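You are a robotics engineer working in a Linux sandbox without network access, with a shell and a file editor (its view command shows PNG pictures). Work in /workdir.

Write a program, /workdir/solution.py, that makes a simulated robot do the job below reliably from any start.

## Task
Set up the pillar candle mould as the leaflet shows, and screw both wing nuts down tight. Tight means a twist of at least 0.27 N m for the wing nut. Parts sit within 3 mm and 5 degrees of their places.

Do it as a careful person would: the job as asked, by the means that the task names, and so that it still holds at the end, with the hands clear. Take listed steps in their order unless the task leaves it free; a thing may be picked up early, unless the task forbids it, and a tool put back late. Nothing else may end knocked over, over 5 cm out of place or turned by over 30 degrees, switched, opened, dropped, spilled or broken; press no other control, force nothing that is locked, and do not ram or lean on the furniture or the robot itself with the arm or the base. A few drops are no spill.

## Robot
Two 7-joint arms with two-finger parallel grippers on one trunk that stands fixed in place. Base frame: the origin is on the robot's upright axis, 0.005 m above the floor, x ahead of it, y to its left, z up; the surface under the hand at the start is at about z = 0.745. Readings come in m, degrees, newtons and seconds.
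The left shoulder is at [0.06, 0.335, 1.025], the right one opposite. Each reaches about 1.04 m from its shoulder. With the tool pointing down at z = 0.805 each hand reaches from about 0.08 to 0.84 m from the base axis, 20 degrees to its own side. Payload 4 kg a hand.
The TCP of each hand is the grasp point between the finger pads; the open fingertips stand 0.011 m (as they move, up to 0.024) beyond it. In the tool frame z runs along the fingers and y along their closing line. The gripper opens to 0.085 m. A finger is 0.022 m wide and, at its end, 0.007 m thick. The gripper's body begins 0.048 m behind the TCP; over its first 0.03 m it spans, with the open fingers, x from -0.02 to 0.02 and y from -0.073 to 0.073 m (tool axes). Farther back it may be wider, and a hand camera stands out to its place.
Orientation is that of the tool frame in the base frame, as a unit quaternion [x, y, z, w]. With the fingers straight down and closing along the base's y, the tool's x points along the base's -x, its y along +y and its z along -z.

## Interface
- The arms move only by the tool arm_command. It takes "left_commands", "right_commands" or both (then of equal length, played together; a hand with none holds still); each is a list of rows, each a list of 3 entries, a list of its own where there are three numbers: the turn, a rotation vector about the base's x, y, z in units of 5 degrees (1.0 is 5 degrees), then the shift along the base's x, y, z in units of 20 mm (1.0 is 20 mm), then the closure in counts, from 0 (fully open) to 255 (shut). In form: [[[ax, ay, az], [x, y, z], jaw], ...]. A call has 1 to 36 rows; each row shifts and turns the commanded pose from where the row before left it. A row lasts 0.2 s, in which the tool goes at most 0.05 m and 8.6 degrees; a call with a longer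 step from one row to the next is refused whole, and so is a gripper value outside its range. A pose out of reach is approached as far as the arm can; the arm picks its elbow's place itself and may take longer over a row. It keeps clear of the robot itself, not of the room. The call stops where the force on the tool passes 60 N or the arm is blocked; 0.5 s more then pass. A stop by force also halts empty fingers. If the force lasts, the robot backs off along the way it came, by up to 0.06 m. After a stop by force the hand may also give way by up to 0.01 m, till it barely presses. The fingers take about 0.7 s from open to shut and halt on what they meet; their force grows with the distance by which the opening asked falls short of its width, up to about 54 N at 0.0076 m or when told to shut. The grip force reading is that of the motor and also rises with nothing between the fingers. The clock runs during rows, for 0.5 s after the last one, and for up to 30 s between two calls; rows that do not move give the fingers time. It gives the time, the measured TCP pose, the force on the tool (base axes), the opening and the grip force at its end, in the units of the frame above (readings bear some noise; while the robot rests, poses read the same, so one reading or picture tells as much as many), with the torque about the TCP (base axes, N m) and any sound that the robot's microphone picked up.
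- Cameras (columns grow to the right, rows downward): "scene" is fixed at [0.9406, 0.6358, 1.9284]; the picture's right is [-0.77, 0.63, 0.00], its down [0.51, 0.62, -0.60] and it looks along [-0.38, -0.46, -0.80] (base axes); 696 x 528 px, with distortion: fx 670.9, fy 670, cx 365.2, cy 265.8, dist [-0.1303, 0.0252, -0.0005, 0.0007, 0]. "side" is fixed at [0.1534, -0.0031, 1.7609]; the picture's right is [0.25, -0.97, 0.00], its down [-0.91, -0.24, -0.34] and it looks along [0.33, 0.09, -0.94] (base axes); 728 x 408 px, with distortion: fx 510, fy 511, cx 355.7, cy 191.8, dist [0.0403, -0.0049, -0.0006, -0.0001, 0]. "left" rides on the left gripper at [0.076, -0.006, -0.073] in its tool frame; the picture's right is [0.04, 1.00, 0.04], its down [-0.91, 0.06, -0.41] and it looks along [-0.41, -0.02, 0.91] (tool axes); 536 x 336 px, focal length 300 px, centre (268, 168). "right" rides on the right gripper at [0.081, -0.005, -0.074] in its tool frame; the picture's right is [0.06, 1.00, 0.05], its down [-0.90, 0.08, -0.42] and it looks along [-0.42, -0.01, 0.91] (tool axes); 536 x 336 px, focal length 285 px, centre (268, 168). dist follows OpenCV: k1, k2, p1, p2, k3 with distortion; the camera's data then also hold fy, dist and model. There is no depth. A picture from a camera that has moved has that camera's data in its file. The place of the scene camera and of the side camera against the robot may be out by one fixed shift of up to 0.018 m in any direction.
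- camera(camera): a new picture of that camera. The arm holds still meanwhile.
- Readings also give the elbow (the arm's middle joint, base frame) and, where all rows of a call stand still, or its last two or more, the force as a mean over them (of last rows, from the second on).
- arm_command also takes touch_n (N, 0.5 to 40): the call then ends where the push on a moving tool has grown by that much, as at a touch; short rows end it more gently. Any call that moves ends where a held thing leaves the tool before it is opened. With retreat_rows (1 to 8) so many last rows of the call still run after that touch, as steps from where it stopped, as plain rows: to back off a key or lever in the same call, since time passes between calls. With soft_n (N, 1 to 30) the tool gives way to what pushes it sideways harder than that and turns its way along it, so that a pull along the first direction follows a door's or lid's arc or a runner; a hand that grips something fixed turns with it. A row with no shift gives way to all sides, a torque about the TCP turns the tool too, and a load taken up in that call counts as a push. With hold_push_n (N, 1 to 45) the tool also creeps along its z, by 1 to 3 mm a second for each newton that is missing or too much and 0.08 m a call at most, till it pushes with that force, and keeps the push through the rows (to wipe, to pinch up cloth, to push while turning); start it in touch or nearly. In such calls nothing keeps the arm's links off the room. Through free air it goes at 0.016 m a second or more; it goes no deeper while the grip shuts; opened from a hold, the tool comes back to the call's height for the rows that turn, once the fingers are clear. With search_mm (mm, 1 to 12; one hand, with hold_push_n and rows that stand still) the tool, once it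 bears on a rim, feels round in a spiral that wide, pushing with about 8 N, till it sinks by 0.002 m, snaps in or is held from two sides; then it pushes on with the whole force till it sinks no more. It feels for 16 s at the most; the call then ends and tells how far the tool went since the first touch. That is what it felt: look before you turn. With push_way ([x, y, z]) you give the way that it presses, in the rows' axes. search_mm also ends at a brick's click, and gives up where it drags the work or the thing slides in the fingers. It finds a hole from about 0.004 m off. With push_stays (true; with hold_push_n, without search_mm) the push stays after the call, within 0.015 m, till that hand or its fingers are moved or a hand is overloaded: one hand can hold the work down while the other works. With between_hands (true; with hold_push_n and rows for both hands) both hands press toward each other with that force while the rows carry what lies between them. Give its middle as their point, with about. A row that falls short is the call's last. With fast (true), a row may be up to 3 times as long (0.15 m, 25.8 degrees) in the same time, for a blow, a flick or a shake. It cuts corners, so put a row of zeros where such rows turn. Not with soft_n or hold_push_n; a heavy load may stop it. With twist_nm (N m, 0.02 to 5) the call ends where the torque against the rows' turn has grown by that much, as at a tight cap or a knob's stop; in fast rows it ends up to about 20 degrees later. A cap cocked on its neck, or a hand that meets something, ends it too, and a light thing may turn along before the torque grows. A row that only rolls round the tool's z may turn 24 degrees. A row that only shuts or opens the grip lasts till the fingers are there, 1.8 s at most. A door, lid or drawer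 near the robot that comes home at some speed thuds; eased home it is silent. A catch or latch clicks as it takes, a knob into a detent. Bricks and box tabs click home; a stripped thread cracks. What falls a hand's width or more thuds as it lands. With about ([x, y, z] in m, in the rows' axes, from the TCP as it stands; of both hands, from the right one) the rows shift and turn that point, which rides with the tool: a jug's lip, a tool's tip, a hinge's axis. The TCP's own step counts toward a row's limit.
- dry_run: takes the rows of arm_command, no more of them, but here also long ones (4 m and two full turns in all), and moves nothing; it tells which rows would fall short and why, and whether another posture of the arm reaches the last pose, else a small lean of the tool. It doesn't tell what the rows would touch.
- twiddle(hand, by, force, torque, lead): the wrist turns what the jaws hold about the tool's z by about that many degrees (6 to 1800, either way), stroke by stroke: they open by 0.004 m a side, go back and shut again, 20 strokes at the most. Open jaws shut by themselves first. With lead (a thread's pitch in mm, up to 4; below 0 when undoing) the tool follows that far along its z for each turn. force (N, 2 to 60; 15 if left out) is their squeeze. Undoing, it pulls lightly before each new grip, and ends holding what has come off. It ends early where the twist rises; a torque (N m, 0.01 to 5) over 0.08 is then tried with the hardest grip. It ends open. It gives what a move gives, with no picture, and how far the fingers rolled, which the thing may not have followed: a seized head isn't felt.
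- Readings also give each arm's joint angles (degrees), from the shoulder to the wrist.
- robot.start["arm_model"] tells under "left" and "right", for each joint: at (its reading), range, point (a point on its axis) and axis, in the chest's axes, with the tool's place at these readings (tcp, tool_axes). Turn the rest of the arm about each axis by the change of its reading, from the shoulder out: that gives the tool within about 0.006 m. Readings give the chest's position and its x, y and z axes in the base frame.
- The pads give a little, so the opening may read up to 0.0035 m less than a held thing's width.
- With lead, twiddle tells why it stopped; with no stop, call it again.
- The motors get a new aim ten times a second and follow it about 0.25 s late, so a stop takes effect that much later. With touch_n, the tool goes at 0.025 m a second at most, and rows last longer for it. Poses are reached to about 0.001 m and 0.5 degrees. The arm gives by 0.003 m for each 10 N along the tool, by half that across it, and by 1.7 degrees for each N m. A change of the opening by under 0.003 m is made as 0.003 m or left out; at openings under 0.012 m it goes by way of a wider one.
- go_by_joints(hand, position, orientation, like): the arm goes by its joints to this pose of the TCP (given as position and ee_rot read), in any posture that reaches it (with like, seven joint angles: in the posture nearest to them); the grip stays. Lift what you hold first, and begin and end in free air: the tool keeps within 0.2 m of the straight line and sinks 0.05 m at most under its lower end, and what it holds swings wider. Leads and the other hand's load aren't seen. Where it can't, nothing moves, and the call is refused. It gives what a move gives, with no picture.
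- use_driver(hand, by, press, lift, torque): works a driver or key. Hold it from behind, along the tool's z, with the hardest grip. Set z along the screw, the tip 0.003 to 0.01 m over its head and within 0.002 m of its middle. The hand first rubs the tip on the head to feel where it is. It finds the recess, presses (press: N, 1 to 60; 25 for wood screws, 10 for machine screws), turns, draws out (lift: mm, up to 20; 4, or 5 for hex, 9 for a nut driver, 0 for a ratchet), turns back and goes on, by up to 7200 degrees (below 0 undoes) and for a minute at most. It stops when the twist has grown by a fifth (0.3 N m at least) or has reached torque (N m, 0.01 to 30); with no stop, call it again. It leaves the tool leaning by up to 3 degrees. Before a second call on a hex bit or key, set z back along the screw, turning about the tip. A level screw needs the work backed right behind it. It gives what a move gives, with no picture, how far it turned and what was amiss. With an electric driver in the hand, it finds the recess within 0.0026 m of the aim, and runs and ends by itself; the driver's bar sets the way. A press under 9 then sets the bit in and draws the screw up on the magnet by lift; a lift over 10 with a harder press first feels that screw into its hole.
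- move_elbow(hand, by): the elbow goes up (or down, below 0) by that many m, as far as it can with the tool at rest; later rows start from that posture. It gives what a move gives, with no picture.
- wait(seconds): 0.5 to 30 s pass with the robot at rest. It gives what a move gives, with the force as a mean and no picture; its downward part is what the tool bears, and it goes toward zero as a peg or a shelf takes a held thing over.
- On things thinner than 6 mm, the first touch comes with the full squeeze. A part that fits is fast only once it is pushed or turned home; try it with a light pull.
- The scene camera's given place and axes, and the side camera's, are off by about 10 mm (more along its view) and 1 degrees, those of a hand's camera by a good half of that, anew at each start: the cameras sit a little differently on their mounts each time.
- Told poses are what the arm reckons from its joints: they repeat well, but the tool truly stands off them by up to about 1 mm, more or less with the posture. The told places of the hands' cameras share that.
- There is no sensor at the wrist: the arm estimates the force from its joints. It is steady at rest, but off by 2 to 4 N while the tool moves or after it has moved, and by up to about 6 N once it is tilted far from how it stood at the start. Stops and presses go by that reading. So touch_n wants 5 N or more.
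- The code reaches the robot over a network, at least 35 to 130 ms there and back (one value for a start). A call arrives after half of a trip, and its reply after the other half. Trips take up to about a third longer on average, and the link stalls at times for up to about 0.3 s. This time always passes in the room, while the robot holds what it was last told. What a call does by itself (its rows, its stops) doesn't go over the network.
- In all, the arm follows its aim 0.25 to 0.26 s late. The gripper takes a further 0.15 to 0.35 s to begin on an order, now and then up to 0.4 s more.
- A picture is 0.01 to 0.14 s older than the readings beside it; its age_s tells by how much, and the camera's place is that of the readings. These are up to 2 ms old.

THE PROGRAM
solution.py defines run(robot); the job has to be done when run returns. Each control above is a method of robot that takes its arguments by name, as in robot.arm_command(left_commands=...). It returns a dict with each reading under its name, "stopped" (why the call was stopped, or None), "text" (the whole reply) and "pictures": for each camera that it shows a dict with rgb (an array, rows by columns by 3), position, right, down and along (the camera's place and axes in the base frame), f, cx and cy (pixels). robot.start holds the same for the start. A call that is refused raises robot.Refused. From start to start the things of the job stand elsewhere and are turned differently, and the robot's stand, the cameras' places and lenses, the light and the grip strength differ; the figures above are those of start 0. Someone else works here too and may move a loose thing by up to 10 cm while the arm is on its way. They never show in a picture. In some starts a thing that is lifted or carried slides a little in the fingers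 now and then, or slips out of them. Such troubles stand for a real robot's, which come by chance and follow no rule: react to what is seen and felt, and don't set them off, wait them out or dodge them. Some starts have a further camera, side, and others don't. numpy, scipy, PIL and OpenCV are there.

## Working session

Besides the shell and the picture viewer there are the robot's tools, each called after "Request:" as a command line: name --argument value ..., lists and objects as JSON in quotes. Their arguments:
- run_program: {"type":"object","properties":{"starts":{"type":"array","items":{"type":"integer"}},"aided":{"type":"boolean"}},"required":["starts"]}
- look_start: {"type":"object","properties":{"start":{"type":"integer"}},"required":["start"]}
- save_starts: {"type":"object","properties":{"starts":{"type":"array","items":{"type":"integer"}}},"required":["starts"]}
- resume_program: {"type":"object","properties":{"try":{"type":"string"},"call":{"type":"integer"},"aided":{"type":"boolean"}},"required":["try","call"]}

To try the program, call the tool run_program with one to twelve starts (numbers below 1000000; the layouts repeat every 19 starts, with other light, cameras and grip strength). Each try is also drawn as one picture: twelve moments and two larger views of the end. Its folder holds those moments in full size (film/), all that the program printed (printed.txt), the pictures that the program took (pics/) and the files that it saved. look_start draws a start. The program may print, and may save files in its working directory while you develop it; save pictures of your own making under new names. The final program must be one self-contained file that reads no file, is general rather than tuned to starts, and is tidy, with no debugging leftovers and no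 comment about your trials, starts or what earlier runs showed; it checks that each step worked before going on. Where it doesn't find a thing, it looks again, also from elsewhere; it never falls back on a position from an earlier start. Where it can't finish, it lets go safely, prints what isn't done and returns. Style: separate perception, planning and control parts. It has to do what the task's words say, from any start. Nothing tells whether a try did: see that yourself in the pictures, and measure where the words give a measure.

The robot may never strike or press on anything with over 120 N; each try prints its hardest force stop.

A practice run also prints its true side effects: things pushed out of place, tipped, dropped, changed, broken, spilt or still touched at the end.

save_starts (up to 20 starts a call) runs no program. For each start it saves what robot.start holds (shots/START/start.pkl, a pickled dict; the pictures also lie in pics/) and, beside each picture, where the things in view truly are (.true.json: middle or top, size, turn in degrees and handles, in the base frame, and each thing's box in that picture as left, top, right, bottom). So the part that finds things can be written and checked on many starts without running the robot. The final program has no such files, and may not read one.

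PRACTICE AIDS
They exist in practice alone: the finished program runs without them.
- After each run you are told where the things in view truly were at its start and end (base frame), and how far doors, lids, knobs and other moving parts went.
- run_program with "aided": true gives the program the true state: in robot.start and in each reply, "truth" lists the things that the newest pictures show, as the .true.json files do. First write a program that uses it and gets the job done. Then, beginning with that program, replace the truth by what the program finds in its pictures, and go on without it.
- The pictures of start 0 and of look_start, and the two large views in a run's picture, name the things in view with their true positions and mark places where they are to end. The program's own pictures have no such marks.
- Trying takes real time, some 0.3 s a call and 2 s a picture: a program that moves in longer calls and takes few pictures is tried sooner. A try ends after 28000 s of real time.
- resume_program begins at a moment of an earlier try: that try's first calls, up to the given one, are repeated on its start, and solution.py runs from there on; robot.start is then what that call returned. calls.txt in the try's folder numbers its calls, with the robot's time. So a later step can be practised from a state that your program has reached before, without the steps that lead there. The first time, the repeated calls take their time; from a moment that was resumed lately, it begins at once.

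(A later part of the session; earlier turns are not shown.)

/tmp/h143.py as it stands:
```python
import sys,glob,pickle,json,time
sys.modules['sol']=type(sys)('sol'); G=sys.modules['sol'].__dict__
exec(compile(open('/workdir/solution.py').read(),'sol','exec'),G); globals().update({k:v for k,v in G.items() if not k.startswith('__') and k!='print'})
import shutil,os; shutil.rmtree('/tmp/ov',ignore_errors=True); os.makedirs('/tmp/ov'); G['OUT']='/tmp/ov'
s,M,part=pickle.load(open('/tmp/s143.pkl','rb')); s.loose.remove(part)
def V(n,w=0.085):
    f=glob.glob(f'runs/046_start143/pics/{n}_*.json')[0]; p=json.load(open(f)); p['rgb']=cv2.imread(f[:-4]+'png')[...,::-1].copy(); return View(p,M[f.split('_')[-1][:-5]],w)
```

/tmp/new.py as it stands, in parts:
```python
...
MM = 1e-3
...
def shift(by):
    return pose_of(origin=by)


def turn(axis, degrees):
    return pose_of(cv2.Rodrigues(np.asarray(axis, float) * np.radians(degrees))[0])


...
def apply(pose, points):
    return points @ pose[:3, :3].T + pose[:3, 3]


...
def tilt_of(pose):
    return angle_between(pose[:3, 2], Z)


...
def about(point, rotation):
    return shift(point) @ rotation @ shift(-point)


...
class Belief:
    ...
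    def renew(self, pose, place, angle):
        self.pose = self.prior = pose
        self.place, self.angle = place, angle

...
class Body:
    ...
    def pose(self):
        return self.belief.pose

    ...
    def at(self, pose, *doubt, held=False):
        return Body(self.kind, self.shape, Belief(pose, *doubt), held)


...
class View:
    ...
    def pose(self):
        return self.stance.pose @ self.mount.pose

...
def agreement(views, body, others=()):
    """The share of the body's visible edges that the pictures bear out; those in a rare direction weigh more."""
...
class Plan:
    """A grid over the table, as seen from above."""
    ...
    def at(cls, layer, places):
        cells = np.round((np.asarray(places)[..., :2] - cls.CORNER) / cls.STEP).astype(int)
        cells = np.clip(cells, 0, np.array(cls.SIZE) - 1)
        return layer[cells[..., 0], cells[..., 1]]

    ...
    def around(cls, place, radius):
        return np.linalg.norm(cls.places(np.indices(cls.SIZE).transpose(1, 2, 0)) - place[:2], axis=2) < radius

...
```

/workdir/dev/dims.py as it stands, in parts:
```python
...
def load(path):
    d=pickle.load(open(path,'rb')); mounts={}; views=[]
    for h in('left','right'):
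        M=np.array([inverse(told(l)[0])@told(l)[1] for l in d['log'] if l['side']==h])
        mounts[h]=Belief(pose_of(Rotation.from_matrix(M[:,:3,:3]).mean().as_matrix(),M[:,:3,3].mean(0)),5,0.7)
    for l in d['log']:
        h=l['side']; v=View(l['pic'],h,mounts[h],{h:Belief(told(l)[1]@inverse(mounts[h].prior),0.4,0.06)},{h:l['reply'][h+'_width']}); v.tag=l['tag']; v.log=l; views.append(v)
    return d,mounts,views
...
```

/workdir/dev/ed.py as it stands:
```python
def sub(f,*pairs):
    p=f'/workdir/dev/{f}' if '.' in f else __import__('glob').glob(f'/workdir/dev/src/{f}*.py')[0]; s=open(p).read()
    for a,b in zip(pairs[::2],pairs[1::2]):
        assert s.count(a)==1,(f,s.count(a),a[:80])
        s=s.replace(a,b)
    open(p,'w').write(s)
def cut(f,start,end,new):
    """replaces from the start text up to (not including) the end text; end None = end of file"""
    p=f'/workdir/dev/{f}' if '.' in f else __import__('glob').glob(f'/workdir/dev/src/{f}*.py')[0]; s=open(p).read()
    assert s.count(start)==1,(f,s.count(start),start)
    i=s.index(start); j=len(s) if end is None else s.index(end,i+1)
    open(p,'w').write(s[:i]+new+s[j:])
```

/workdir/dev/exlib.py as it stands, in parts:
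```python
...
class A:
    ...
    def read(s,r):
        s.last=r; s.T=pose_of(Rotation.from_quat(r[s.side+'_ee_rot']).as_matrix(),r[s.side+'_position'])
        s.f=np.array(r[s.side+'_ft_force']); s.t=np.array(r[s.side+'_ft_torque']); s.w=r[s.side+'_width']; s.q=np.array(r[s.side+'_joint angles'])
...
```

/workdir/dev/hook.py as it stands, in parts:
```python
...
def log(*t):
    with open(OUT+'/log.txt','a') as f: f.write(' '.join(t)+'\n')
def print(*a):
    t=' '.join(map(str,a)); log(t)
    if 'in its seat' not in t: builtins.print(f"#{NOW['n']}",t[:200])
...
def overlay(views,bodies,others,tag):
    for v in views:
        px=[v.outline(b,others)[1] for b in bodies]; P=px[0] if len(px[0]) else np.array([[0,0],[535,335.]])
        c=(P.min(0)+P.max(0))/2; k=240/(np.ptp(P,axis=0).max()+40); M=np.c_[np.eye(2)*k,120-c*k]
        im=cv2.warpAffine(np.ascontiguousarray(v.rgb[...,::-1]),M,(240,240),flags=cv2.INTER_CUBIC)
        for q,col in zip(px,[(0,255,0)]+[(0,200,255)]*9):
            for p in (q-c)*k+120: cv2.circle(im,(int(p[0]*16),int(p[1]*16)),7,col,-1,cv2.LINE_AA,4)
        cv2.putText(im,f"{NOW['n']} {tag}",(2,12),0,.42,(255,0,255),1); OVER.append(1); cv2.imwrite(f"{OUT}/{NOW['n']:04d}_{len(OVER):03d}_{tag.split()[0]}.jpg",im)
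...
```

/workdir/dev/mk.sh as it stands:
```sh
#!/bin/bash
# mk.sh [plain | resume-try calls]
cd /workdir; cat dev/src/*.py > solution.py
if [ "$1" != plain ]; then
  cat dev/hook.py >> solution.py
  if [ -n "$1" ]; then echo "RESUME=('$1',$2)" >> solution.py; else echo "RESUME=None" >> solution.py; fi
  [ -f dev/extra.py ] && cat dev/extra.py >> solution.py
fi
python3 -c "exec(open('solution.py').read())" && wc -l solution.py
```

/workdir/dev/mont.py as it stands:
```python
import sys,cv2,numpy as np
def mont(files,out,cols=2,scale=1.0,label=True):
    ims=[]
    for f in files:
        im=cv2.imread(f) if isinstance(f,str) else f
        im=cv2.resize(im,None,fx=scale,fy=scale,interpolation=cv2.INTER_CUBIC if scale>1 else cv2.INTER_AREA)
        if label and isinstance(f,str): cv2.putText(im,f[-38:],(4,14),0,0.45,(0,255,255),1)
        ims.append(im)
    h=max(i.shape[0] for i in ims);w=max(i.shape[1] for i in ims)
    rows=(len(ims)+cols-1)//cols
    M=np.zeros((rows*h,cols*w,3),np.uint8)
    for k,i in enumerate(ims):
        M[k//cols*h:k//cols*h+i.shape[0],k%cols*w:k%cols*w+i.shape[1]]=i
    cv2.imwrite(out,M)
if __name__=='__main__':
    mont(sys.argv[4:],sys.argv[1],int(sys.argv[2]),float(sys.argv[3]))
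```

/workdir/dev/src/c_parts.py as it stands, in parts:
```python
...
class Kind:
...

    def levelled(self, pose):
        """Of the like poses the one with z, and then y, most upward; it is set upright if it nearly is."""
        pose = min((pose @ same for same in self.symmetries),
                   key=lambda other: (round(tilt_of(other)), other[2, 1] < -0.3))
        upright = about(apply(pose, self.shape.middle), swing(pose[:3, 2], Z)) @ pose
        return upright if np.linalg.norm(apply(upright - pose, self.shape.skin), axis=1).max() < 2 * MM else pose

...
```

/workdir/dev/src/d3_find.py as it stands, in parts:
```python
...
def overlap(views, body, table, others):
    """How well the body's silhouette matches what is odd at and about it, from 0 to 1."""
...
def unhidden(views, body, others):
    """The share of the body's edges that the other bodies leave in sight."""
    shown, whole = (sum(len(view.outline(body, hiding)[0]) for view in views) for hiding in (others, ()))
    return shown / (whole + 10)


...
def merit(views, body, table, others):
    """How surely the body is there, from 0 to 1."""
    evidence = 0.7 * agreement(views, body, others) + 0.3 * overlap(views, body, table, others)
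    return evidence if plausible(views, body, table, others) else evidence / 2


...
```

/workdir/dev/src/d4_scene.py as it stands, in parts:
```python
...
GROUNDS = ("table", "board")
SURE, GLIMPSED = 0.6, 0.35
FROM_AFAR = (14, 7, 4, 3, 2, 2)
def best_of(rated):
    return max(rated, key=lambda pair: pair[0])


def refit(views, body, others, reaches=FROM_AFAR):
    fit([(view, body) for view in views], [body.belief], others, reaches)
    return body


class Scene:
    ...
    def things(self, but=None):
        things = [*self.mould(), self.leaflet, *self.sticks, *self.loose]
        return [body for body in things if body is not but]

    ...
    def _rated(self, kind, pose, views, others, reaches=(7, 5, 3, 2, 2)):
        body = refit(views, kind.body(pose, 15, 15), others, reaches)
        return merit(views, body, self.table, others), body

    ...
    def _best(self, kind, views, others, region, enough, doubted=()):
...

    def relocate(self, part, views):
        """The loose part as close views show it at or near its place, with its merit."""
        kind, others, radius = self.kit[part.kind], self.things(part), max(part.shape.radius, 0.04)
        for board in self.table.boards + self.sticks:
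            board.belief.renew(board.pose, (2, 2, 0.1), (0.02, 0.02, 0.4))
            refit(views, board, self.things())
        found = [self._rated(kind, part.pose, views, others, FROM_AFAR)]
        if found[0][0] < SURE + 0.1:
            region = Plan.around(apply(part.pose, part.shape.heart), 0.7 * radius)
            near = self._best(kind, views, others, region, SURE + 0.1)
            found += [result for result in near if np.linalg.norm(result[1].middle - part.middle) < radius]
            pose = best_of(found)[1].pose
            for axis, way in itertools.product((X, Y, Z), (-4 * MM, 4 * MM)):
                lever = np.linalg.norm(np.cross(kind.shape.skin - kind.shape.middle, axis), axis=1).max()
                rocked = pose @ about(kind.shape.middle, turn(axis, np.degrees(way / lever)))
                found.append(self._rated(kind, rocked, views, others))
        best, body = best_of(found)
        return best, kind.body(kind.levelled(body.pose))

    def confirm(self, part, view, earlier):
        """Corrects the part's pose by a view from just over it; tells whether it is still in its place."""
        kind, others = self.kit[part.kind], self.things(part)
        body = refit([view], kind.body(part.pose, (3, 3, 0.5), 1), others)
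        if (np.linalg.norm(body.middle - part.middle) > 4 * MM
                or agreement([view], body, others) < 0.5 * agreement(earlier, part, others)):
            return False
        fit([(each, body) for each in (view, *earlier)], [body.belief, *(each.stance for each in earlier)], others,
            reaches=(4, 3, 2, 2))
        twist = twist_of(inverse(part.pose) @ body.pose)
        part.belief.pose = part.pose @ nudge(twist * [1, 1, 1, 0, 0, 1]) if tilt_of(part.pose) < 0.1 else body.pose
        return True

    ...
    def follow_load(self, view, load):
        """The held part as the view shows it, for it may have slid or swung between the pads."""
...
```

View /workdir/view/o143.png

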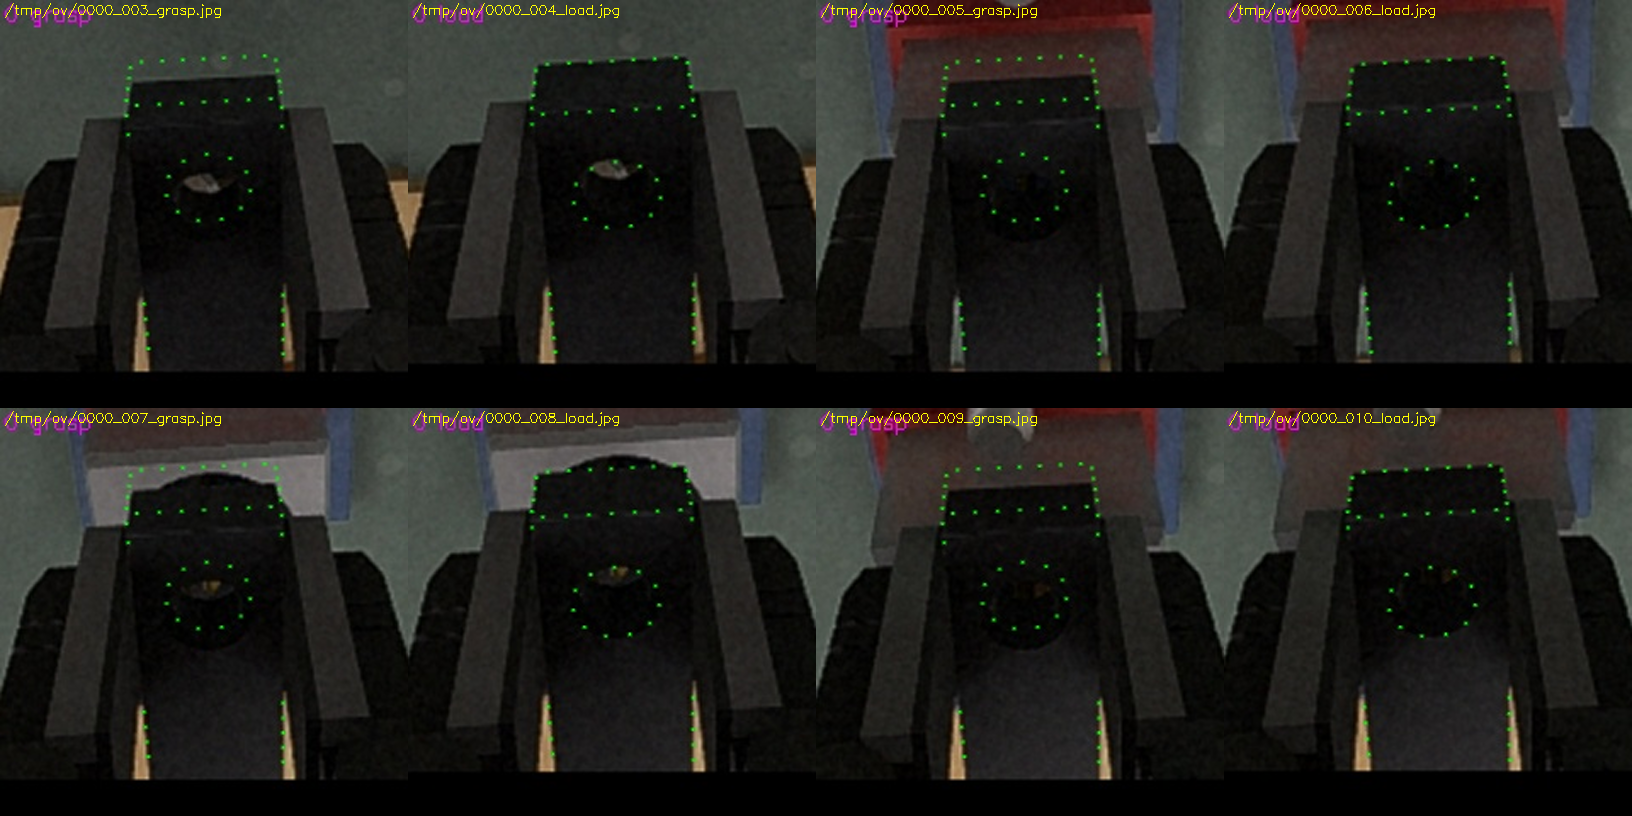

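```bash
cd /workdir; cat dev/src/f2_grasps.py; sed -n '258,280p' runs/046_start143/calls.txt | tr '\n' ';'; python3 dev/mont.py view/b143c.png 3 1 runs/046_start143/pics/{254,261,264,267,270,274}_right.png
```

```text
GAP = 5 * MM


@dataclass
class Grasp:
    """The tool's pose in the part's frame, the part's width there and how far back the fingers are clear of it."""
    tool: np.ndarray
    width: float
    standoff: float
    rough: bool

    @property
    def opening(self):
        return self.width + 2 * GAP

    def fits(self, width):
        """Whether fingers that have halted at this width hold the part."""
        return width > 2 * MM and (self.rough or abs(width - self.width) < 3.5 * MM)


class Grasps:
    """All grasps of one kind of part, as arrays. Those with the same attitude differ only by a few millimetres."""

    def __init__(self, kind, holds, rough=False):
        mm, rows = kind.scale * MM, []
        for attitude, (hold, side, angle) in enumerate(itertools.product(holds, (1, -1), np.arange(0, 360, 7.5))):
            frame = shift(np.array(hold.point) * mm) @ turn(hold.closing, angle) @ swing(Y, side * hold.closing)
            tip = fingertip(hold.width * mm)
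            for rank, depth in enumerate(hold.depths):
                for offset in (0, *hold.offsets, *np.negative(hold.offsets)):
                    rows.append((frame @ shift([offset * MM, 0, depth * mm - tip]), hold.width * mm,
                                 hold.cost + rank + abs(offset) / 8, attitude))
        self.kind, self.rough = kind, rough
        self.tools, self.widths, self.costs, self.attitudes = map(np.array, zip(*rows))

    def __getitem__(self, index):
        tool, width = self.tools[index], self.widths[index]
        nearest = apply(inverse(tool), self.kind.shape.skin)[:, 2].min()
        return Grasp(tool, width, min(fingertip(width) - nearest + 12 * MM, 0.06), self.rough)

    def above(self, pose, level):
        """Which grasps of the part at this pose keep the hand over the level."""
        up, height = np.split(pose[2] @ self.tools, [3], axis=1)
        tips = (height[:, 0] + up[:, 2] * fingertip(self.widths) - abs(up[:, 0]) * 11 * MM
                - abs(up[:, 1]) * self.widths / 2)
        palm = (height + up @ np.vstack(PALM.corners).T).min(axis=1)
        return (tips > level - 0.5 * MM) & (palm > level + 5 * MM)


def pinches(kind, pose):
    """Rough holds all round the part as it lies, which serve to take it out of a tight place.

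    A pad that closes along a nut's axis may jam between the wings, so such a hold is the last resort.
    """
    skin = kind.shape.skin / (kind.scale * MM)
    centre = skin.mean(axis=0)
    depth = -((skin - centre) @ pose[2, :3]).min()
    for way in range(0, 180, 9):
        closing = heading(way) @ pose[:3, :3]
        across, length = (skin - centre) @ closing, np.ptp(skin @ np.cross(pose[2, :3], closing))
        width, may_jam = np.ptp(across), kind.screwed and abs(closing[0]) < 0.6 * abs(closing[2])
        if width < 65:
            yield Hold(centre + closing * (across.min() + width / 2), closing, width, (depth - 1.5, depth / 2, 0),
                       (4, 8, *np.arange(20, length / 4, 12)), width * length / 1500 + 30 * may_jam)


class Stop:
    """A pose in which a part is picked up or let go, with the cost of each grasp there for each arm.

    Let go, the part comes to rest at the stop called then, or in the seat with the given number.
    """

    def __init__(self, grasps, pose, arms, bodies, seat=None, toll=0.0, most_lean=80):
        self.grasps, self.pose, self.bodies, self.seat, self.toll = grasps, pose, bodies, seat, toll
        self.then, self.checked, kind = self, set(), grasps.kind
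        lean = np.degrees(np.arccos(np.clip(-grasps.tools[:, :3, 2] @ pose[2, :3], -1, 1)))
        if seat is None:
            fitting = (lean < most_lean) & grasps.above(pose, apply(pose, kind.shape.skin)[:, 2].min())
            costs, lift = (lean / 35) ** 2, 0.03
        else:
            fitting = (lean < 1) & (grasps.costs == 0) if kind.screwed else lean < 25
            costs, lift = (lean / 10) ** 2, kind.entry[2]
        self.costs = np.full((len(arms), len(lean)), np.inf, np.float32)
        if fitting.any():
            _, first, back = np.unique(grasps.attitudes[fitting], return_index=True, return_inverse=True)
            tools = pose @ grasps.tools[fitting][first]
            for row, arm in zip(self.costs, arms):
                comfort = arm.kinematics.solve(np.r_[tools, shift(Z * lift) @ tools])[1].reshape(2, -1).mean(axis=0)
                row[fitting] = (costs + grasps.costs / 2)[fitting] + comfort[back]

    def toll_from(self, source):
        return self.toll + apart(source.pose, self.pose)[1] / 120 * (self.seat is None)

    def check(self, index):
        """Adds what the things around make this grasp cost; tells whether that had been done before."""
        if index in self.checked:
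            return True
        self.checked.add(index)
        grasp, part = self.grasps[index], self.grasps.kind.body(self.pose)
        tool = self.pose @ grasp.tool
        way = [tool @ shift(-Z * back) for back in np.linspace(0, grasp.standoff, 4)]
        grounds = [body for body in self.bodies if body.kind in GROUNDS]
        things = [body for body in self.bodies if body.kind not in GROUNDS]

        def crowded(margin):
            """Only the ground may come nearer than the margin, and only from below."""
            hands = [(fingers(grasp.width), tool)] + [(fingers(grasp.opening), pose) for pose in way]
            raised = shift(Z * (margin + 0.6 * MM))
            return any(touches(shape, pose, things, margin) or touches(shape, raised @ pose, grounds, margin)
                       for shape, pose in hands)

        if any(touches(PALM, pose, self.bodies, 5 * MM) for pose in way[::3]):
            self.costs[:, self.grasps.attitudes == self.grasps.attitudes[index]] += 2
            self.costs[:, index] = np.inf
        elif (crowded(MM) or touches(PALM, tool, [part], 3 * MM)
              or any(touches(fingers(grasp.opening), pose, [part], 2 * MM) for pose in way)):
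            self.costs[:, index] = np.inf
        else:
            self.costs[:, index] += 3 * crowded(2.5 * MM) + crowded(6 * MM) + touches(PALM, tool, things, 0.02)
        return False


@dataclass
class Transfer:
    """One move of a part: by which arm, with which grasp, and to which stop."""
    arm: object
    grasp: Grasp
    target: Stop


@dataclass
class Push:
    """One slide of a part that lies loosely between the fingers: by which arm, with which grasp, to which pose."""
    arm: object
    grasp: Grasp
    target: np.ndarray


def best_transfer(source, target, arms):
    """The cheapest transfer between two stops and its cost, which is infinite if there is none."""
    while True:
        costs = source.costs + target.costs
        arm, index = np.unravel_index(costs.argmin(), costs.shape)
        if np.isinf(costs[arm, index]) or (source.check(index) and target.check(index)):
            return Transfer(arms[arm], source.grasps[index], target), costs[arm, index] + target.toll_from(source)


def first_transfer(source, targets, arms):
    """The first of the cheapest chain of transfers from the source into a seat, by an A* search."""
    def expand(stop, spent, first):
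        for target in targets:
            bound = spent + (stop.costs + target.costs).min() + target.toll_from(stop) + rest[target.then]
            heapq.heappush(queue, (bound, next(order), spent, stop, target, first))

    finish = np.min([target.costs for target in targets if target.seat is not None], axis=0)
    rest = {stop: 0 if stop.seat is not None else min((stop.costs + finish).min(), finish.min() + 15)
            for stop in targets}
    queue, order, reached = [], itertools.count(), set()
    expand(source, 0, None)
    while queue and np.isfinite(queue[0][0]):
        bound, _, spent, stop, target, first = heapq.heappop(queue)
        if target.then in reached:
            continue
        transfer, cost = best_transfer(stop, target, arms)
        if spent + cost + rest[target.then] > bound + 0.01:
            heapq.heappush(queue, (spent + cost + rest[target.then], next(order), spent, stop, target, first))
        elif target.seat is not None:
            return first or transfer
        else:
            reached.add(target.then)
            expand(target.then, spent + cost, first or transfer)
    return None


class Planner:
    """Chooses the next transfer or push of one part. Tool poses like the shunned ones cost extra."""

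    def __init__(self, scene, part, arms, shunned):
        self.scene, self.part, self.arms, self.shunned = scene, part, arms, shunned
        self.kind, self.bodies = scene.kit[part.kind], scene.obstacles(part)

    def plan(self):
        """The next move, or None. A lying nut with no room for a finger beside a wing is first pushed clear."""
        grasps = Grasps(self.kind, self.kind.holds)
        if self.kind is not self.scene.next_kind():
            return self._set_aside(grasps) or self._pull_clear()
        push = self.kind.screwed and tilt_of(self.part.pose) > 45 and self._push_clear()
        if push and any(self._is_blocked(unit(self.part.pose[:3, 0] * [side, side, 0]) * 0.017) for side in (-1, 1)):
            return push
        source, seats = self._stop(grasps, self.part.pose), self._seats(grasps)
        return (first_transfer(source, seats, self.arms)
                or first_transfer(source, seats + self._rests(grasps), self.arms) or push or self._pull_clear())

    def _stop(self, grasps, pose, **traits):
        stop = Stop(grasps, pose, self.arms, self.bodies, **traits)
        for tool in self.shunned:
            if np.linalg.norm(tool[:3, 3] - pose[:3, 3]) < 2 * self.kind.shape.radius + 0.02:
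                off = inverse(tool) @ pose @ grasps.tools - np.eye(4)
                stop.costs += 3 * (abs(off[:, :3]) < [0.15, 0.15, 0.15, 0.012]).all(axis=(1, 2))
        return stop

    def _seats(self, grasps):
        kind = self.kind
        turns = [turn(Z, yaw) for yaw in range(0, 360, 30)] if kind.screwed else kind.symmetries
        return [self._stop(grasps, self.scene.base.pose @ kind.seats[seat] @ same, seat=seat)
                for seat in self.scene.free_seats(kind) for same in turns]

    @cached_property
    def _room(self):
        """For each cell of the plan, how much free and level ground the part would have around it there."""
        table = self.scene.table
        free = (table.from_edge > 0.04) & ~Plan.footprint(self.scene.things(self.part))
        room = sum(ndimage.distance_transform_edt(level & free) for level in (table.raised, table.bare & ~table.raised))
        return np.minimum(room * Plan.STEP - self.part.shape.radius, 0.04)

    @cached_property
    def _spots(self):
        """A few level places with room for the part, near it and around the mould, each with its toll."""
        scene, part = self.scene, self.part
        places = Plan.places(np.argwhere(self._room > 0.015)[::7])
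        spots = np.c_[places, scene.table.ground(places)]
        tolls = 8 + 10 * np.linalg.norm(spots - part.middle, axis=1) - 60 * Plan.at(self._room, places)
        anchors = [part.middle, *(part.middle + ring(0.1, 0, 3)), *(scene.base.middle + ring(0.18, 0, 6)[1:])]
        chosen = {(40 * np.linalg.norm(places - anchor[:2], axis=1) + tolls).argmin()
                  for anchor in anchors if len(spots)}
        return [(spots[i], tolls[i]) for i in sorted(chosen)]

    def _rests(self, grasps):
        """The stops at which the part may be put down on its way, to be turned over or gripped anew."""
        kind, stops = self.kind, []
        for (spot, toll), yaw, lie in itertools.product(self._spots, range(0, 360, 30), kind.lies[:2]):
            frame = shift(spot) @ turn(Z, yaw)
            rest = self._stop(grasps, frame @ kind.resting(lie), toll=toll)
            stops.append(rest)
            for share in (0.55, 1) if kind.slack and lie is kind.lies[0] else ():
                tilted = frame @ kind.resting(turn(X, share * kind.slack))
                stops.append(self._stop(grasps, tilted, toll=toll + 1.5 * share ** 2))
                stops[-1].then = rest
        return stops

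    def _is_blocked(self, way):
        """Whether the part meets something as it slides by so much."""
        return any(touches(self.part.shape, shift(way * share + Z * 4 * MM) @ self.part.pose, self.bodies, MM)
                   for share in (0.25, 0.5, 0.75, 1))

    def _ways_out(self):
        """The ways by which the part can slide over level ground into the open, each with its cost."""
        place, table = self.part.middle, self.scene.table
        least = max(0, Plan.at(self._room, place) + 8 * MM)
        for way in np.vstack([ring(length, 0, 60) for length in (0.04, 0.07)]):
            room = Plan.at(self._room, place + way)
            if room > least and table.ground(place + way) == table.ground(place) and not self._is_blocked(way):
                yield way, 50 * np.linalg.norm(way) - 400 * min(room, 0.025)

    def _pushes(self):
        """The pushes along those ways, with one finger before the part and one behind it, each with its cost."""
        part, offsets = self.part, np.linspace(-10.5, 10.5, 7) * MM
        heart, level = apply(part.pose, part.shape.heart), self.scene.table.ground(part.middle) + 3 * MM
        for (way, cost), side, offset in itertools.product(self._ways_out(), (-1, 1), offsets):
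            frame = pose_of(np.c_[np.cross(Z, unit(way)) * side, unit(way) * side, -Z], heart)
            across = apply(inverse(frame) @ part.pose, part.shape.skin)[:, 1]
            width = np.ptp(across)
            tool = at_height(frame @ shift([offset, across.min() + width / 2, 0]), level + fingertip(width))
            grasp = Grasp(inverse(part.pose) @ tool, width, standoff=0.03, rough=True)
            if (all(apart(tool, other)[0] > 6 * MM for other in self.shunned)
                    and line_is_clear(shift(way) @ tool, tool, grasp.opening, self.bodies, 1.5 * MM)):
                for arm in self.arms:
                    discomfort = arm.kinematics.solve([tool, shift(way) @ tool])[1].mean()
                    yield Push(arm, grasp, shift(way) @ part.pose), cost + discomfort + (offset / (4 * MM)) ** 2

    def _push_clear(self):
        push, cost = min(self._pushes(), key=lambda option: option[1], default=(None, np.inf))
        return push if np.isfinite(cost) else None

    def _pull_clear(self):
        return self._set_aside(Grasps(self.kind, pinches(self.kind, self.part.pose), rough=True))

    def _set_aside(self, grasps):
        source, lying = self._stop(grasps, self.part.pose), self.kind.resting(pose_of(self.part.pose[:3, :3]))
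        options = [best_transfer(source, self._stop(grasps, shift(spot) @ lying, toll=toll, most_lean=20), self.arms)
                   for spot, toll in self._spots]
        transfer, cost = min(options, key=lambda option: option[1], default=(None, np.inf))
        return transfer if np.isfinite(cost) else None


258 402.2 s arm_command;259 402.3 s camera;260 403.4 s go_by_joints;261 404.8 s arm_command;262 405.6 s arm_command;263 405.7 s camera;264 407.4 s arm_command;265 408.5 s go_by_joints;266 409.3 s arm_command;267 409.4 s camera;268 410.6 s go_by_joints;269 411.9 s arm_command;270 412.7 s arm_command;271 412.8 s camera;272 413.8 s arm_command;273 415.7 s arm_command;274 416.7 s arm_command;275 417.5 s arm_command;276 417.6 s camera;277 418.6 s arm_command;278 420.4 s arm_command;279 430.9 s arm_command;280 431.9 s arm_command;
```

View /workdir/view/b143c.png

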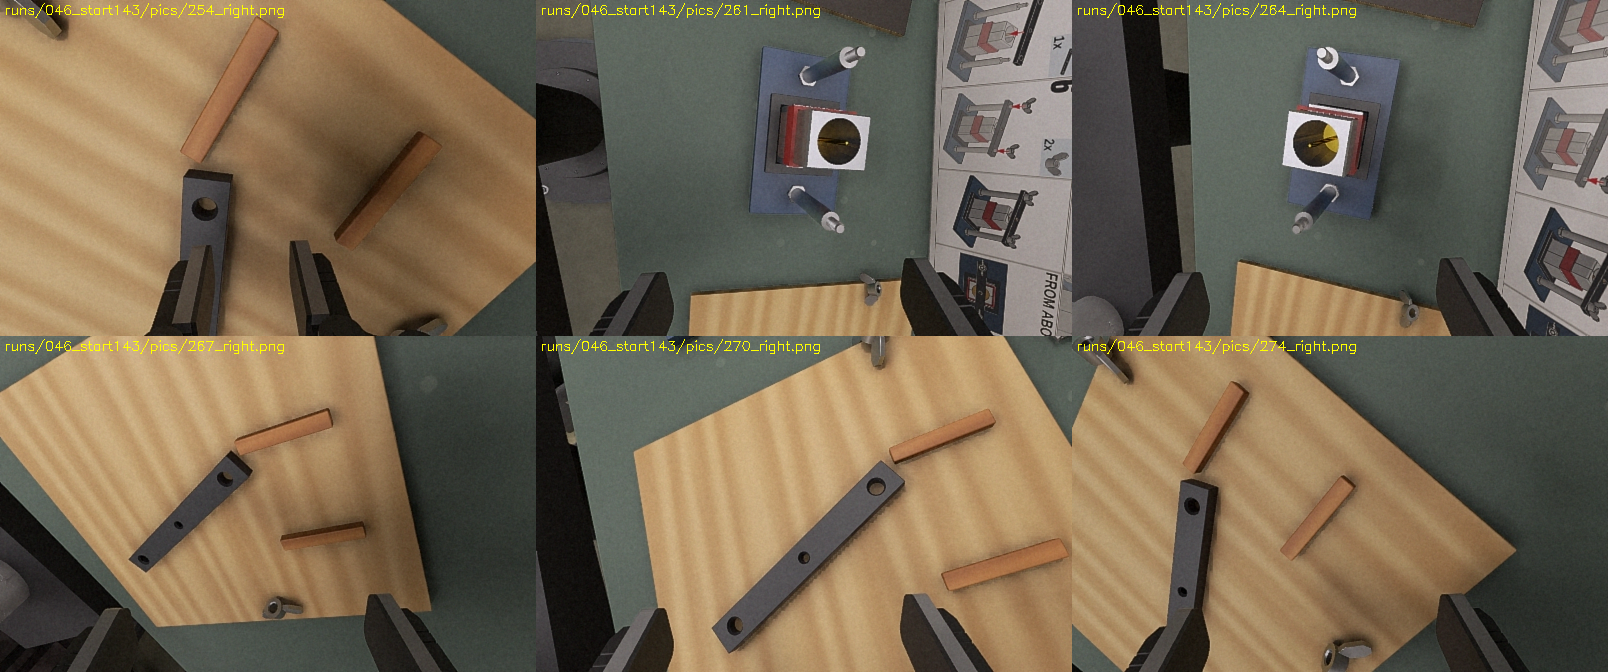

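```bash
cd /workdir; export OMP_NUM_THREADS=1 OPENBLAS_NUM_THREADS=1; cat dev/src/d3_find.py; cat >> /tmp/h143.py <<'EOF'
def tell(tag,views,b):
    o=[t for t in s.things(b) if t.kind!=b.kind]
    print(tag,b.middle/MM,f't{tilt_of(b.pose):.0f} merit {merit(views,b,s.table,o):.2f} agr {agreement(views,b,o):.2f} ovl {overlap(views,b,s.table,o):.2f} unh {unhidden(views,b,o):.2f}',f'{time.process_time():.0f}s'); overlay(views[:2],[b],o,'T'+tag)
EOF
cat > /tmp/t2.py <<'EOF'
exec(open('/tmp/h143.py').read())
s.loose.append(part)
for ns in ((246,249),(267,270),(267,270,274)):
    views=[V(n) for n in ns]; m,b=s.relocate(part,views); tell(str(ns[-1]),views,b)
    if ns[-1]!=270: s.loose[s.loose.index(part)]=part=b
EOF
python3 /tmp/t2.py; python3 dev/mont.py view/o143.png 4 1.7 $(ls /tmp/ov/*_T*.jpg | sort | head -8)
```

```text
LEVEL = (0.03, 0.03, 30)


def scan(views, model, poses, reach, step, others=()):
    """Slides the model over the level about each pose; gives the support and place for each, best first."""
    offsets = lattice(reach, step) @ np.eye(2, 3)
    support, counts = np.zeros((len(poses), len(offsets))), np.full(len(poses), 8)
    for view in views:
        eye, lens, free = view.pose[:3, 3], view.lens, unknown_pixels(view, tuple(others), 0)
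        slides = (lens @ offsets.T).astype(np.float32)[..., None]
        for i, pose in enumerate(poses):
            points, tangents = model.shape.sketch_from((eye - pose[:3, 3]) @ pose[:3, :3])
            rays, leads = lens @ (apply(pose, points) - eye).T, lens @ pose[:3, :3] @ tangents.T
            pixels = rays[:2] / np.maximum(rays[2], MM)
            along = leads[:2] - pixels * leads[2]
            shown = view.frames(pixels.T) & (np.hypot(*along) > 0.3 * view.focal)
            shown[shown] = free[pixels[1, shown].astype(int), pixels[0, shown].astype(int)]
            u, v, depth = rays[:, None, shown].astype(np.float32) + slides
            support[i] += edge_support(view, u / depth, v / depth, np.c_[-along[1], along[0]][shown])
            counts[i] += shown.sum()
    results = [(row.max() / count, shift(offsets[row.argmax()]) @ pose)
               for row, count, pose in zip(support, counts, poses)]
    return sorted(results, key=lambda result: -result[0])


@lru_cache(maxsize=24)
def unknown_pixels(view, known, margin):
    return ~view.silhouette(known, margin) & ~view.silhouette([view.fingers], 6)


def find_base(views, height):
    """The mould's base, roughly, as the blue patch that its edges fit best."""
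    model, found = Body("base", base_shape(), None), []
    for view in views:
        blue = cv2.morphologyEx(seen_as("blue", [view], height).astype(np.uint8), cv2.MORPH_CLOSE, disc(8))
        _, _, sizes, middles = cv2.connectedComponentsWithStats(cv2.morphologyEx(blue, cv2.MORPH_OPEN, disc(15)))
        for middle in middles[1:][sizes[1:, cv2.CC_STAT_AREA] * Plan.STEP ** 2 > 0.008]:
            place = np.r_[Plan.places(middle[::-1]), height]
            poses = [shift(place + (place - view.pose[:3, 3]) * farther) @ turn(Z, yaw)
                     for farther in (0, 0.06) for yaw in range(0, 180, 4)]
            base = model.at(scan([view], model, poses, 0.036, 0.003)[0][1], 50, LEVEL)
            fit([(view, base)], [base.belief], reaches=(5, 3, 2))
            found.append((agreement([view], base), base))
    merit, base = max(found, key=lambda pair: pair[0], default=(0, None))
    return base if merit > 0.45 else None


def calibrate(views, base, pads=False):
    """Fits the cameras' mounts and the base's pose and size to all views; gives the factor of the size."""
    views = [view for view in views if len(view.outline(base)[0]) > 100]
    free = [base.belief, *{view.mount: None for view in views}]
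    sightings = [(view, base) for view in views]
    growth = fit(sightings, free, reaches=(40, 20, 10, 6, 4), sized=base)
    sightings += [(view, view.fingers) for view in views if pads]
    return growth * fit(sightings, free + [view.stance for view in views], reaches=(7, 5, 3, 2, 2), sized=base)


def find_fixture(views, model, poses, reach, step, others):
    """A thing that stands level within reach of one of the poses, and how well the pictures bear it out."""
    body = model.at(scan(views, model, poses, reach, step, others)[0][1], (50, 50, 0.5), LEVEL)
    fit([(view, body) for view in views], [body.belief], others, reaches=(6, 4, 3, 2))
    return body, agreement(views, body, others)


def find_leaflet(views, base):
    poses = [shift(base.pose[:3, 3] + [ahead, aside, 0]) @ turn(Z, yaw)
             for ahead in (0.14, 0.26) for aside in (-0.12, 0, 0.12) for yaw in np.arange(-15, 15.1, 1.5)]
    return find_fixture(views, Body("leaflet", leaflet_shape(), None), poses, 0.061, 0.004, [base])


def find_sticks(views, board, others):
    sides, found = np.ptp(board.shape.bounds, axis=0)[:2] / MM, []
    for quarter in range(4):
        model = Body("sticks", sticks_shape(*np.roll(sides, quarter)), None)
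        found.append(find_fixture(views, model, [board.pose @ turn(Z, 90 * quarter)], 6.1 * MM, MM, others))
    return max(found, key=lambda result: result[1])


def plain_pixels(view, area, leeway):
    """The pixels whose colour is like most of those in the area."""
    colours = tints(view)[area][::5]
    if len(colours) < 30:
        return area
    usual = abs(colours - np.median(colours, axis=0)) < [0.08, 0.08, 0.3]
    colours = colours[usual.all(axis=1)] if usual.all(axis=1).sum() > 10 else colours
    off = tints(view) - colours.mean(axis=0)
    return (off @ np.linalg.inv(np.cov(colours.T) + np.diag(leeway) ** 2) * off).sum(axis=2) < 16


@lru_cache(maxsize=12)
def oddities(view, table):
    """The pixels over the table that have neither its colour nor that of a board in their place."""
    clear = ~view.silhouette([view.fingers], 6)
    odd = clear & table.seen_in(view)
    bare = odd & ~view.silhouette(table.boards, 4)
    odd &= ~plain_pixels(view, bare & materials(view)["table"], (0.01, 0.01, 0.07))
    for board in table.boards:
        whole = view.silhouette([board], 4)
        inner = cv2.erode(whole.astype(np.uint8), disc(12)) > 0
        odd &= ~(whole & plain_pixels(view, inner & clear, (0.012, 0.012, 0.06)))
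    return cv2.morphologyEx(odd.astype(np.uint8), cv2.MORPH_OPEN, disc(1)) > 0


def unexplained(views, table, above, known):
    """The cells of the plan over which, so far above the table, most views show something unknown."""
    odd, seen = np.zeros(Plan.SIZE), np.zeros(Plan.SIZE)
    for view in views:
        unknown = unknown_pixels(view, tuple(known), 3)
        flat = Plan.laid_flat(view, oddities(view, table) & unknown, table.height + above).astype(np.uint8)
        near = cv2.dilate(cv2.morphologyEx(flat, cv2.MORPH_OPEN, disc(2)), disc((6 * MM + above / 2) / Plan.STEP)) > 0
        odd += near
        seen += near | Plan.laid_flat(view, unknown, table.height + above)
    return odd > 0.55 * seen


def overlap(views, body, table, others):
    """How well the body's silhouette matches what is odd at and about it, from 0 to 1."""
    both = either = 0
    for view in views:
        free = unknown_pixels(view, tuple(other for other in others if other is not body), 3)
        margin = min(30, 0.015 * view.focal / view.project(body.middle)[1])
        own, odd = view.silhouette([body]) & free, oddities(view, table) & view.silhouette([body], margin) & free
        both, either = both + (own & odd).sum(), either + (own | odd).sum()
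    return both / (either + 20)


def unhidden(views, body, others):
    """The share of the body's edges that the other bodies leave in sight."""
    shown, whole = (sum(len(view.outline(body, hiding)[0]) for view in views) for hiding in (others, ()))
    return shown / (whole + 10)


def plausible(views, body, table, others):
    """Whether the body rests on something and is neither mostly hidden, sunk into anything nor a known part."""
    solids = [table.slab, *table.boards, *others]
    return (unhidden(views, body, others) > 0.35 and touches(body.shape, body.pose, solids, 6 * MM)
            and not touches(body.shape, body.pose, solids, -5 * MM)
            and all(np.linalg.norm(body.middle - other.middle) > 6 * MM for other in others if other.kind == body.kind))


def merit(views, body, table, others):
    """How surely the body is there, from 0 to 1."""
    evidence = 0.7 * agreement(views, body, others) + 0.3 * overlap(views, body, table, others)
    return evidence if plausible(views, body, table, others) else evidence / 2


def search(kind, lie, views, table, others, region, ledges=()):
    """Candidates for a part that lies this way with its heart over the region of the plan, as (merit, body).

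    With ledges, which are heights, it is sought on the mould's base rather than on the table or a board.
    """
    tile, model, heart, rough = 0.04, kind.body(None), apply(kind.resting(lie), kind.shape.heart), []
    rest, above = shift(-heart * [1, 1, 0]) @ kind.resting(lie), heart[2] + BOARD * MM / 2
    known = [body for body in others if not (ledges and body.kind == "base")]
    places = Plan.places(np.argwhere(region & unexplained(views, table, above, known)))
    radius = np.linalg.norm(apply(rest, kind.shape.skin)[:, :2], axis=1).max()
    period = min([apart(same, np.eye(4))[1] for same in kind.symmetries[1:]
                  if tilt_of(rest @ same @ inverse(rest)) < 1], default=360)
    for place in np.unique(np.round(places / tile), axis=0) * tile:
        middle = np.r_[place, table.height + above]
        near = sorted((view for view in views if view.shows(middle + ring(tile / 2, 0, 4), [view.fingers]).all()),
                      key=lambda view: np.linalg.norm(view.pose[:3, 3] - middle))[:2]
        grounds = ledges or {table.ground(middle + corner) for corner in ring(tile * 0.7, 0, 8)}
        for ground in grounds if near else ():
            poses = [shift([*place, ground]) @ turn(Z, yaw) @ rest
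                     for yaw in np.arange(0, period, np.degrees(6 * MM / radius))]
            rough += scan(near, model, poses, tile / 2 + MM, 2.5 * MM, known)[:1]
    found = []
    for _, pose in sorted(rough, key=lambda result: -result[0])[:12]:
        body = kind.body(pose, (20, 20, 3), 15)
        fit([(view, body) for view in views], [body.belief], others, reaches=(5, 3, 2, 2))
        found.append((merit(views, body, table, others), body))
    return found


249 [ 499.2 -343.8  769.1] t5 merit 0.86 agr 0.89 ovl 0.78 unh 0.96 1s
270 [ 459.6 -338.5  763.4] t0 merit 0.46 agr 0.39 ovl 0.64 unh 0.94 3s
274 [ 425.9 -348.1  763.6] t0 merit 0.59 agr 0.51 ovl 0.79 unh 0.96 6s
```

View /workdir/view/o143.png

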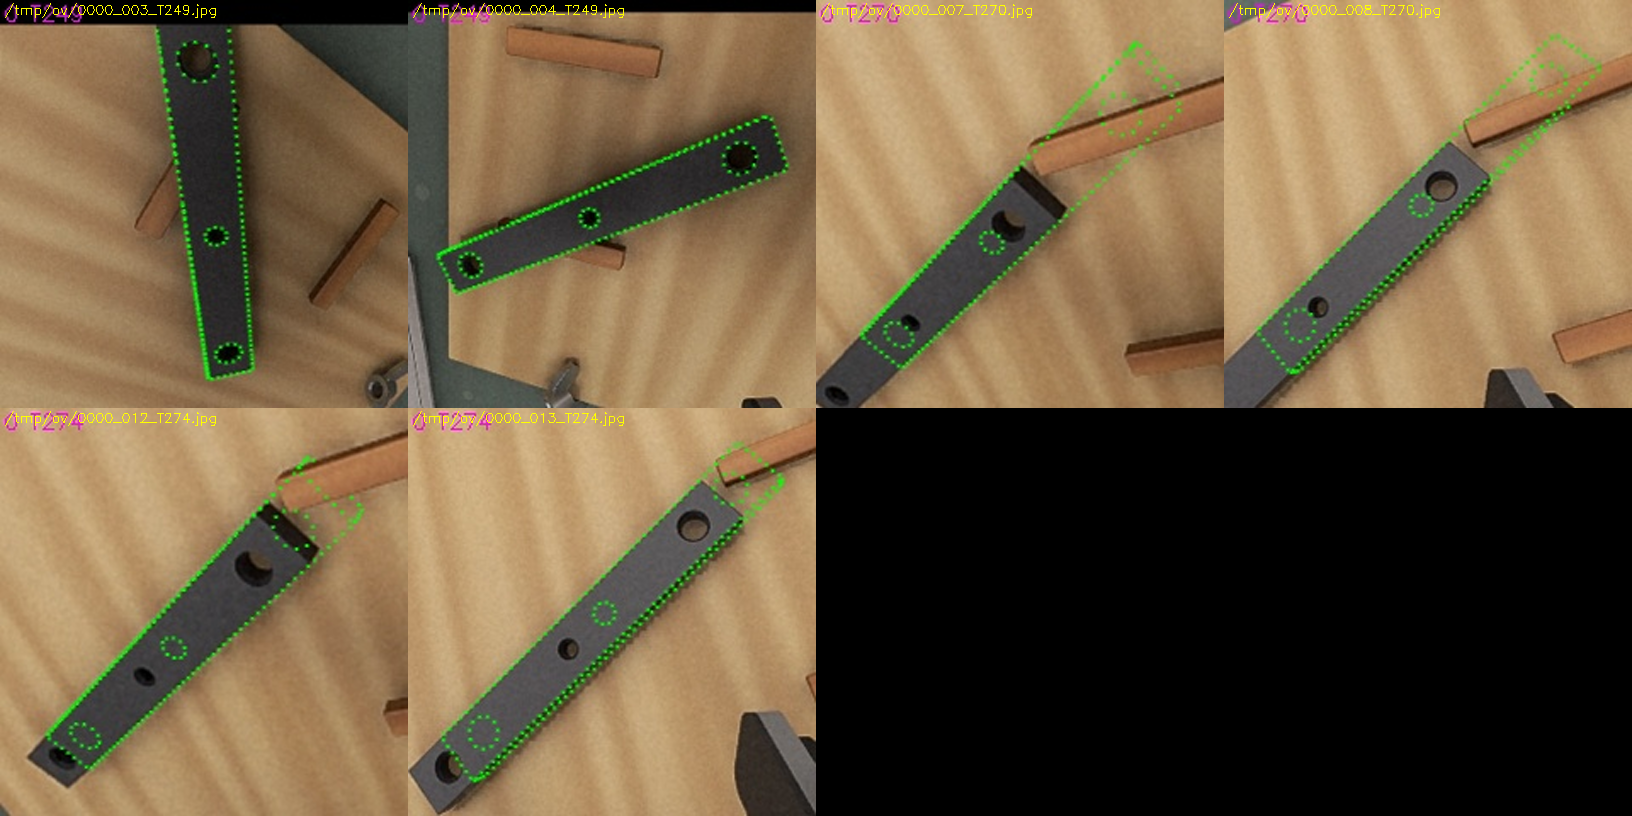

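```bash
cd /workdir; export OMP_NUM_THREADS=1 OPENBLAS_NUM_THREADS=1; cat > /tmp/e.py <<'EOF'
from ed import *
cut('d4','''    def relocate(self, part, views):''','''    def confirm(''','''    def relocate(self, part, views):
        """The loose part as close views show it at or near its place, with its merit."""
        kind, others, radius = self.kit[part.kind], self.things(part), max(part.shape.radius, 0.04)
        near, wide = (Plan.around(apply(part.pose, part.shape.heart), reach) for reach in (0.7 * radius, 0.12))
        for board in self.table.boards + self.sticks:
            board.belief.renew(board.pose, (2, 2, 0.1), (0.02, 0.02, 0.4))
            refit(views, board, self.things())
        found = [self._rated(kind, part.pose, views, others, FROM_AFAR)]
        if found[0][0] < CERTAIN:
            found += [(value, body) for value, body in self._best(kind, views, others, near, CERTAIN)
                      if np.linalg.norm(body.middle - part.middle) < radius]
            found += [self._rated(kind, pose, views, others) for pose in kind.rockings(best_of(found)[1].pose)]
        if best_of(found)[0] < CERTAIN:
            least = max(SURE, best_of(found)[0] + 0.1)
            found += [result for result in self._best(kind, views, others, wide & ~near, least) if result[0] > least]
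        best, body = best_of(found)
        return best, kind.body(kind.levelled(body.pose))

''')
sub('d4','SURE, GLIMPSED = 0.6, 0.35','CERTAIN, SURE, GLIMPSED = 0.7, 0.6, 0.35')
sub('c_','''    def levelled(self, pose):''','''    def rockings(self, pose):
        """The pose tipped either way about each of the part's axes, so that its farthest point moves by 4 mm."""
        for axis, way in itertools.product((X, Y, Z), (-4 * MM, 4 * MM)):
            lever = np.linalg.norm(np.cross(self.shape.skin - self.shape.middle, axis), axis=1).max()
            yield pose @ about(self.shape.middle, turn(axis, np.degrees(way / lever)))

    def levelled(self, pose):''')
EOF
cd dev; PYTHONPATH=. python3 /tmp/e.py; cd ..; dev/mk.sh; python3 /tmp/t2.py; cat > /tmp/t3.py <<'EOF'
exec(open('/tmp/h143.py').read())
views=[V(267),V(270)]; s.loose.append(part); m,b=s.relocate(part,views); s.loose.remove(part)
for d in (4,7,10,15,25,40):
    p=b.at(b.pose@shift(X*d*MM)); tell(f'off{d}',views,p); s.loose.append(p); m,c=s.relocate(p,views); print('    ->',round(m,2),(c.middle-b.middle)/MM, 'confirm', s.confirm(p,V(278,.0305),views)); s.loose.remove(p)
L=pickle.load(open('/tmp/L143.pkl','rb')); load=b.at(shift(X*24*MM)@L,held=True)
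for n in (289,293,297,301,305,309,315):
    v=V(n,0.0206); load=s.follow_load(v,load)
print(''.join(l for l in open('/tmp/ov/log.txt') if ' load ' in l))
EOF
python3 /tmp/t3.py; cat runs/0[2-5]*/ov/log.txt | grep ' load ' | awk '{print $4, int($5*10)/10}' | sort | uniq -c | awk '{printf "%s %s:%s; ", $2,$3,$1}'; python3 dev/mont.py view/b143d.png 3 1 runs/046_start143/pics/{327,330,333,337,340,343}_right.png
```

```text
2566 solution.py
249 [ 499.2 -343.8  769.1] t5 merit 0.86 agr 0.89 ovl 0.78 unh 0.96 1s
270 [ 408.  -353.3  763.6] t0 merit 0.91 agr 0.93 ovl 0.87 unh 0.98 3s
274 [ 407.8 -353.3  763.6] t0 merit 0.91 agr 0.92 ovl 0.87 unh 0.98 6s
off4 [ 411.8 -352.2  763.6] t0 merit 0.64 agr 0.55 ovl 0.85 unh 0.97 3s
    -> 0.91 [-0. -0. -0.] confirm False
off7 [ 414.7 -351.4  763.6] t0 merit 0.64 agr 0.56 ovl 0.83 unh 0.96 3s
    -> 0.91 [-0. -0. -0.] confirm False
off10 [ 417.6 -350.5  763.6] t0 merit 0.62 agr 0.54 ovl 0.81 unh 0.96 3s
    -> 0.91 [-0. -0. -0.] confirm True
off15 [ 422.4 -349.2  763.6] t0 merit 0.57 agr 0.48 ovl 0.78 unh 0.96 3s
    -> 0.91 [ 0.1 -0.2  0.1] confirm True
off25 [ 432.  -346.4  763.6] t0 merit 0.53 agr 0.44 ovl 0.75 unh 0.96 4s
    -> 0.92 [ 0.  -0.2 -0. ] confirm True
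off40 [ 446.4 -342.3  763.6] t0 merit 0.48 agr 0.38 ovl 0.71 unh 0.96 5s
    -> 0.91 [ 0.1 -0.2  0.1] confirm True
#0 0s load bar 0.15 [0. 0. 0.] [0. 0. 0.] at [537.5 -142.4 900.1] t0
#0 0s load bar 0.26 [-0.1 0.1 -0.9] [0.1 0.6 -0.8] at [441.3 -40.4 893.1] t1
#0 0s load bar 0.46 [-2.2 0.2 -19.9] [0.1 -17.5 1.3] at [441.2 -42.9 935.7] t21
#0 0s load bar 0.25 [-0.1 0. -0.7] [-0. 0.2 0.2] at [441.5 -41.9 908.4] t26
#0 0s load bar 0.48 [1. -0.2 -5.4] [0.1 -0. -1.8] at [442.1 -38. 956.3] t31
#0 0s load bar 0.19 [0. 0. 0.] [0. 0. 0.] at [442.5 -35.1 922.3] t36
#0 0s load bar 0.25 [0.5 0.2 3.1] [-0. -1. 1.5] at [442.1 -36.3 917.7] t37

band 0.6:3; band 0.7:99; band 0.8:65; bar 0:152; bar 0.5:2; bar 0.6:13; bar 0.7:85; bar 0.8:61; half 0.3:1; half 0.5:6; half 0.6:51; half 0.7:205; half 0.8:197; half 0.9:7; nut 0:1; nut 0.1:127; nut 0.2:9; nut 0.3:17; nut 0.4:3; nut 0.5:1; nut 0.6:25; nut 0.7:301; nut 0.8:186; nut 0.9:2; pin 0.7:12; pin 0.8:147; pin 0.9:26; 
```

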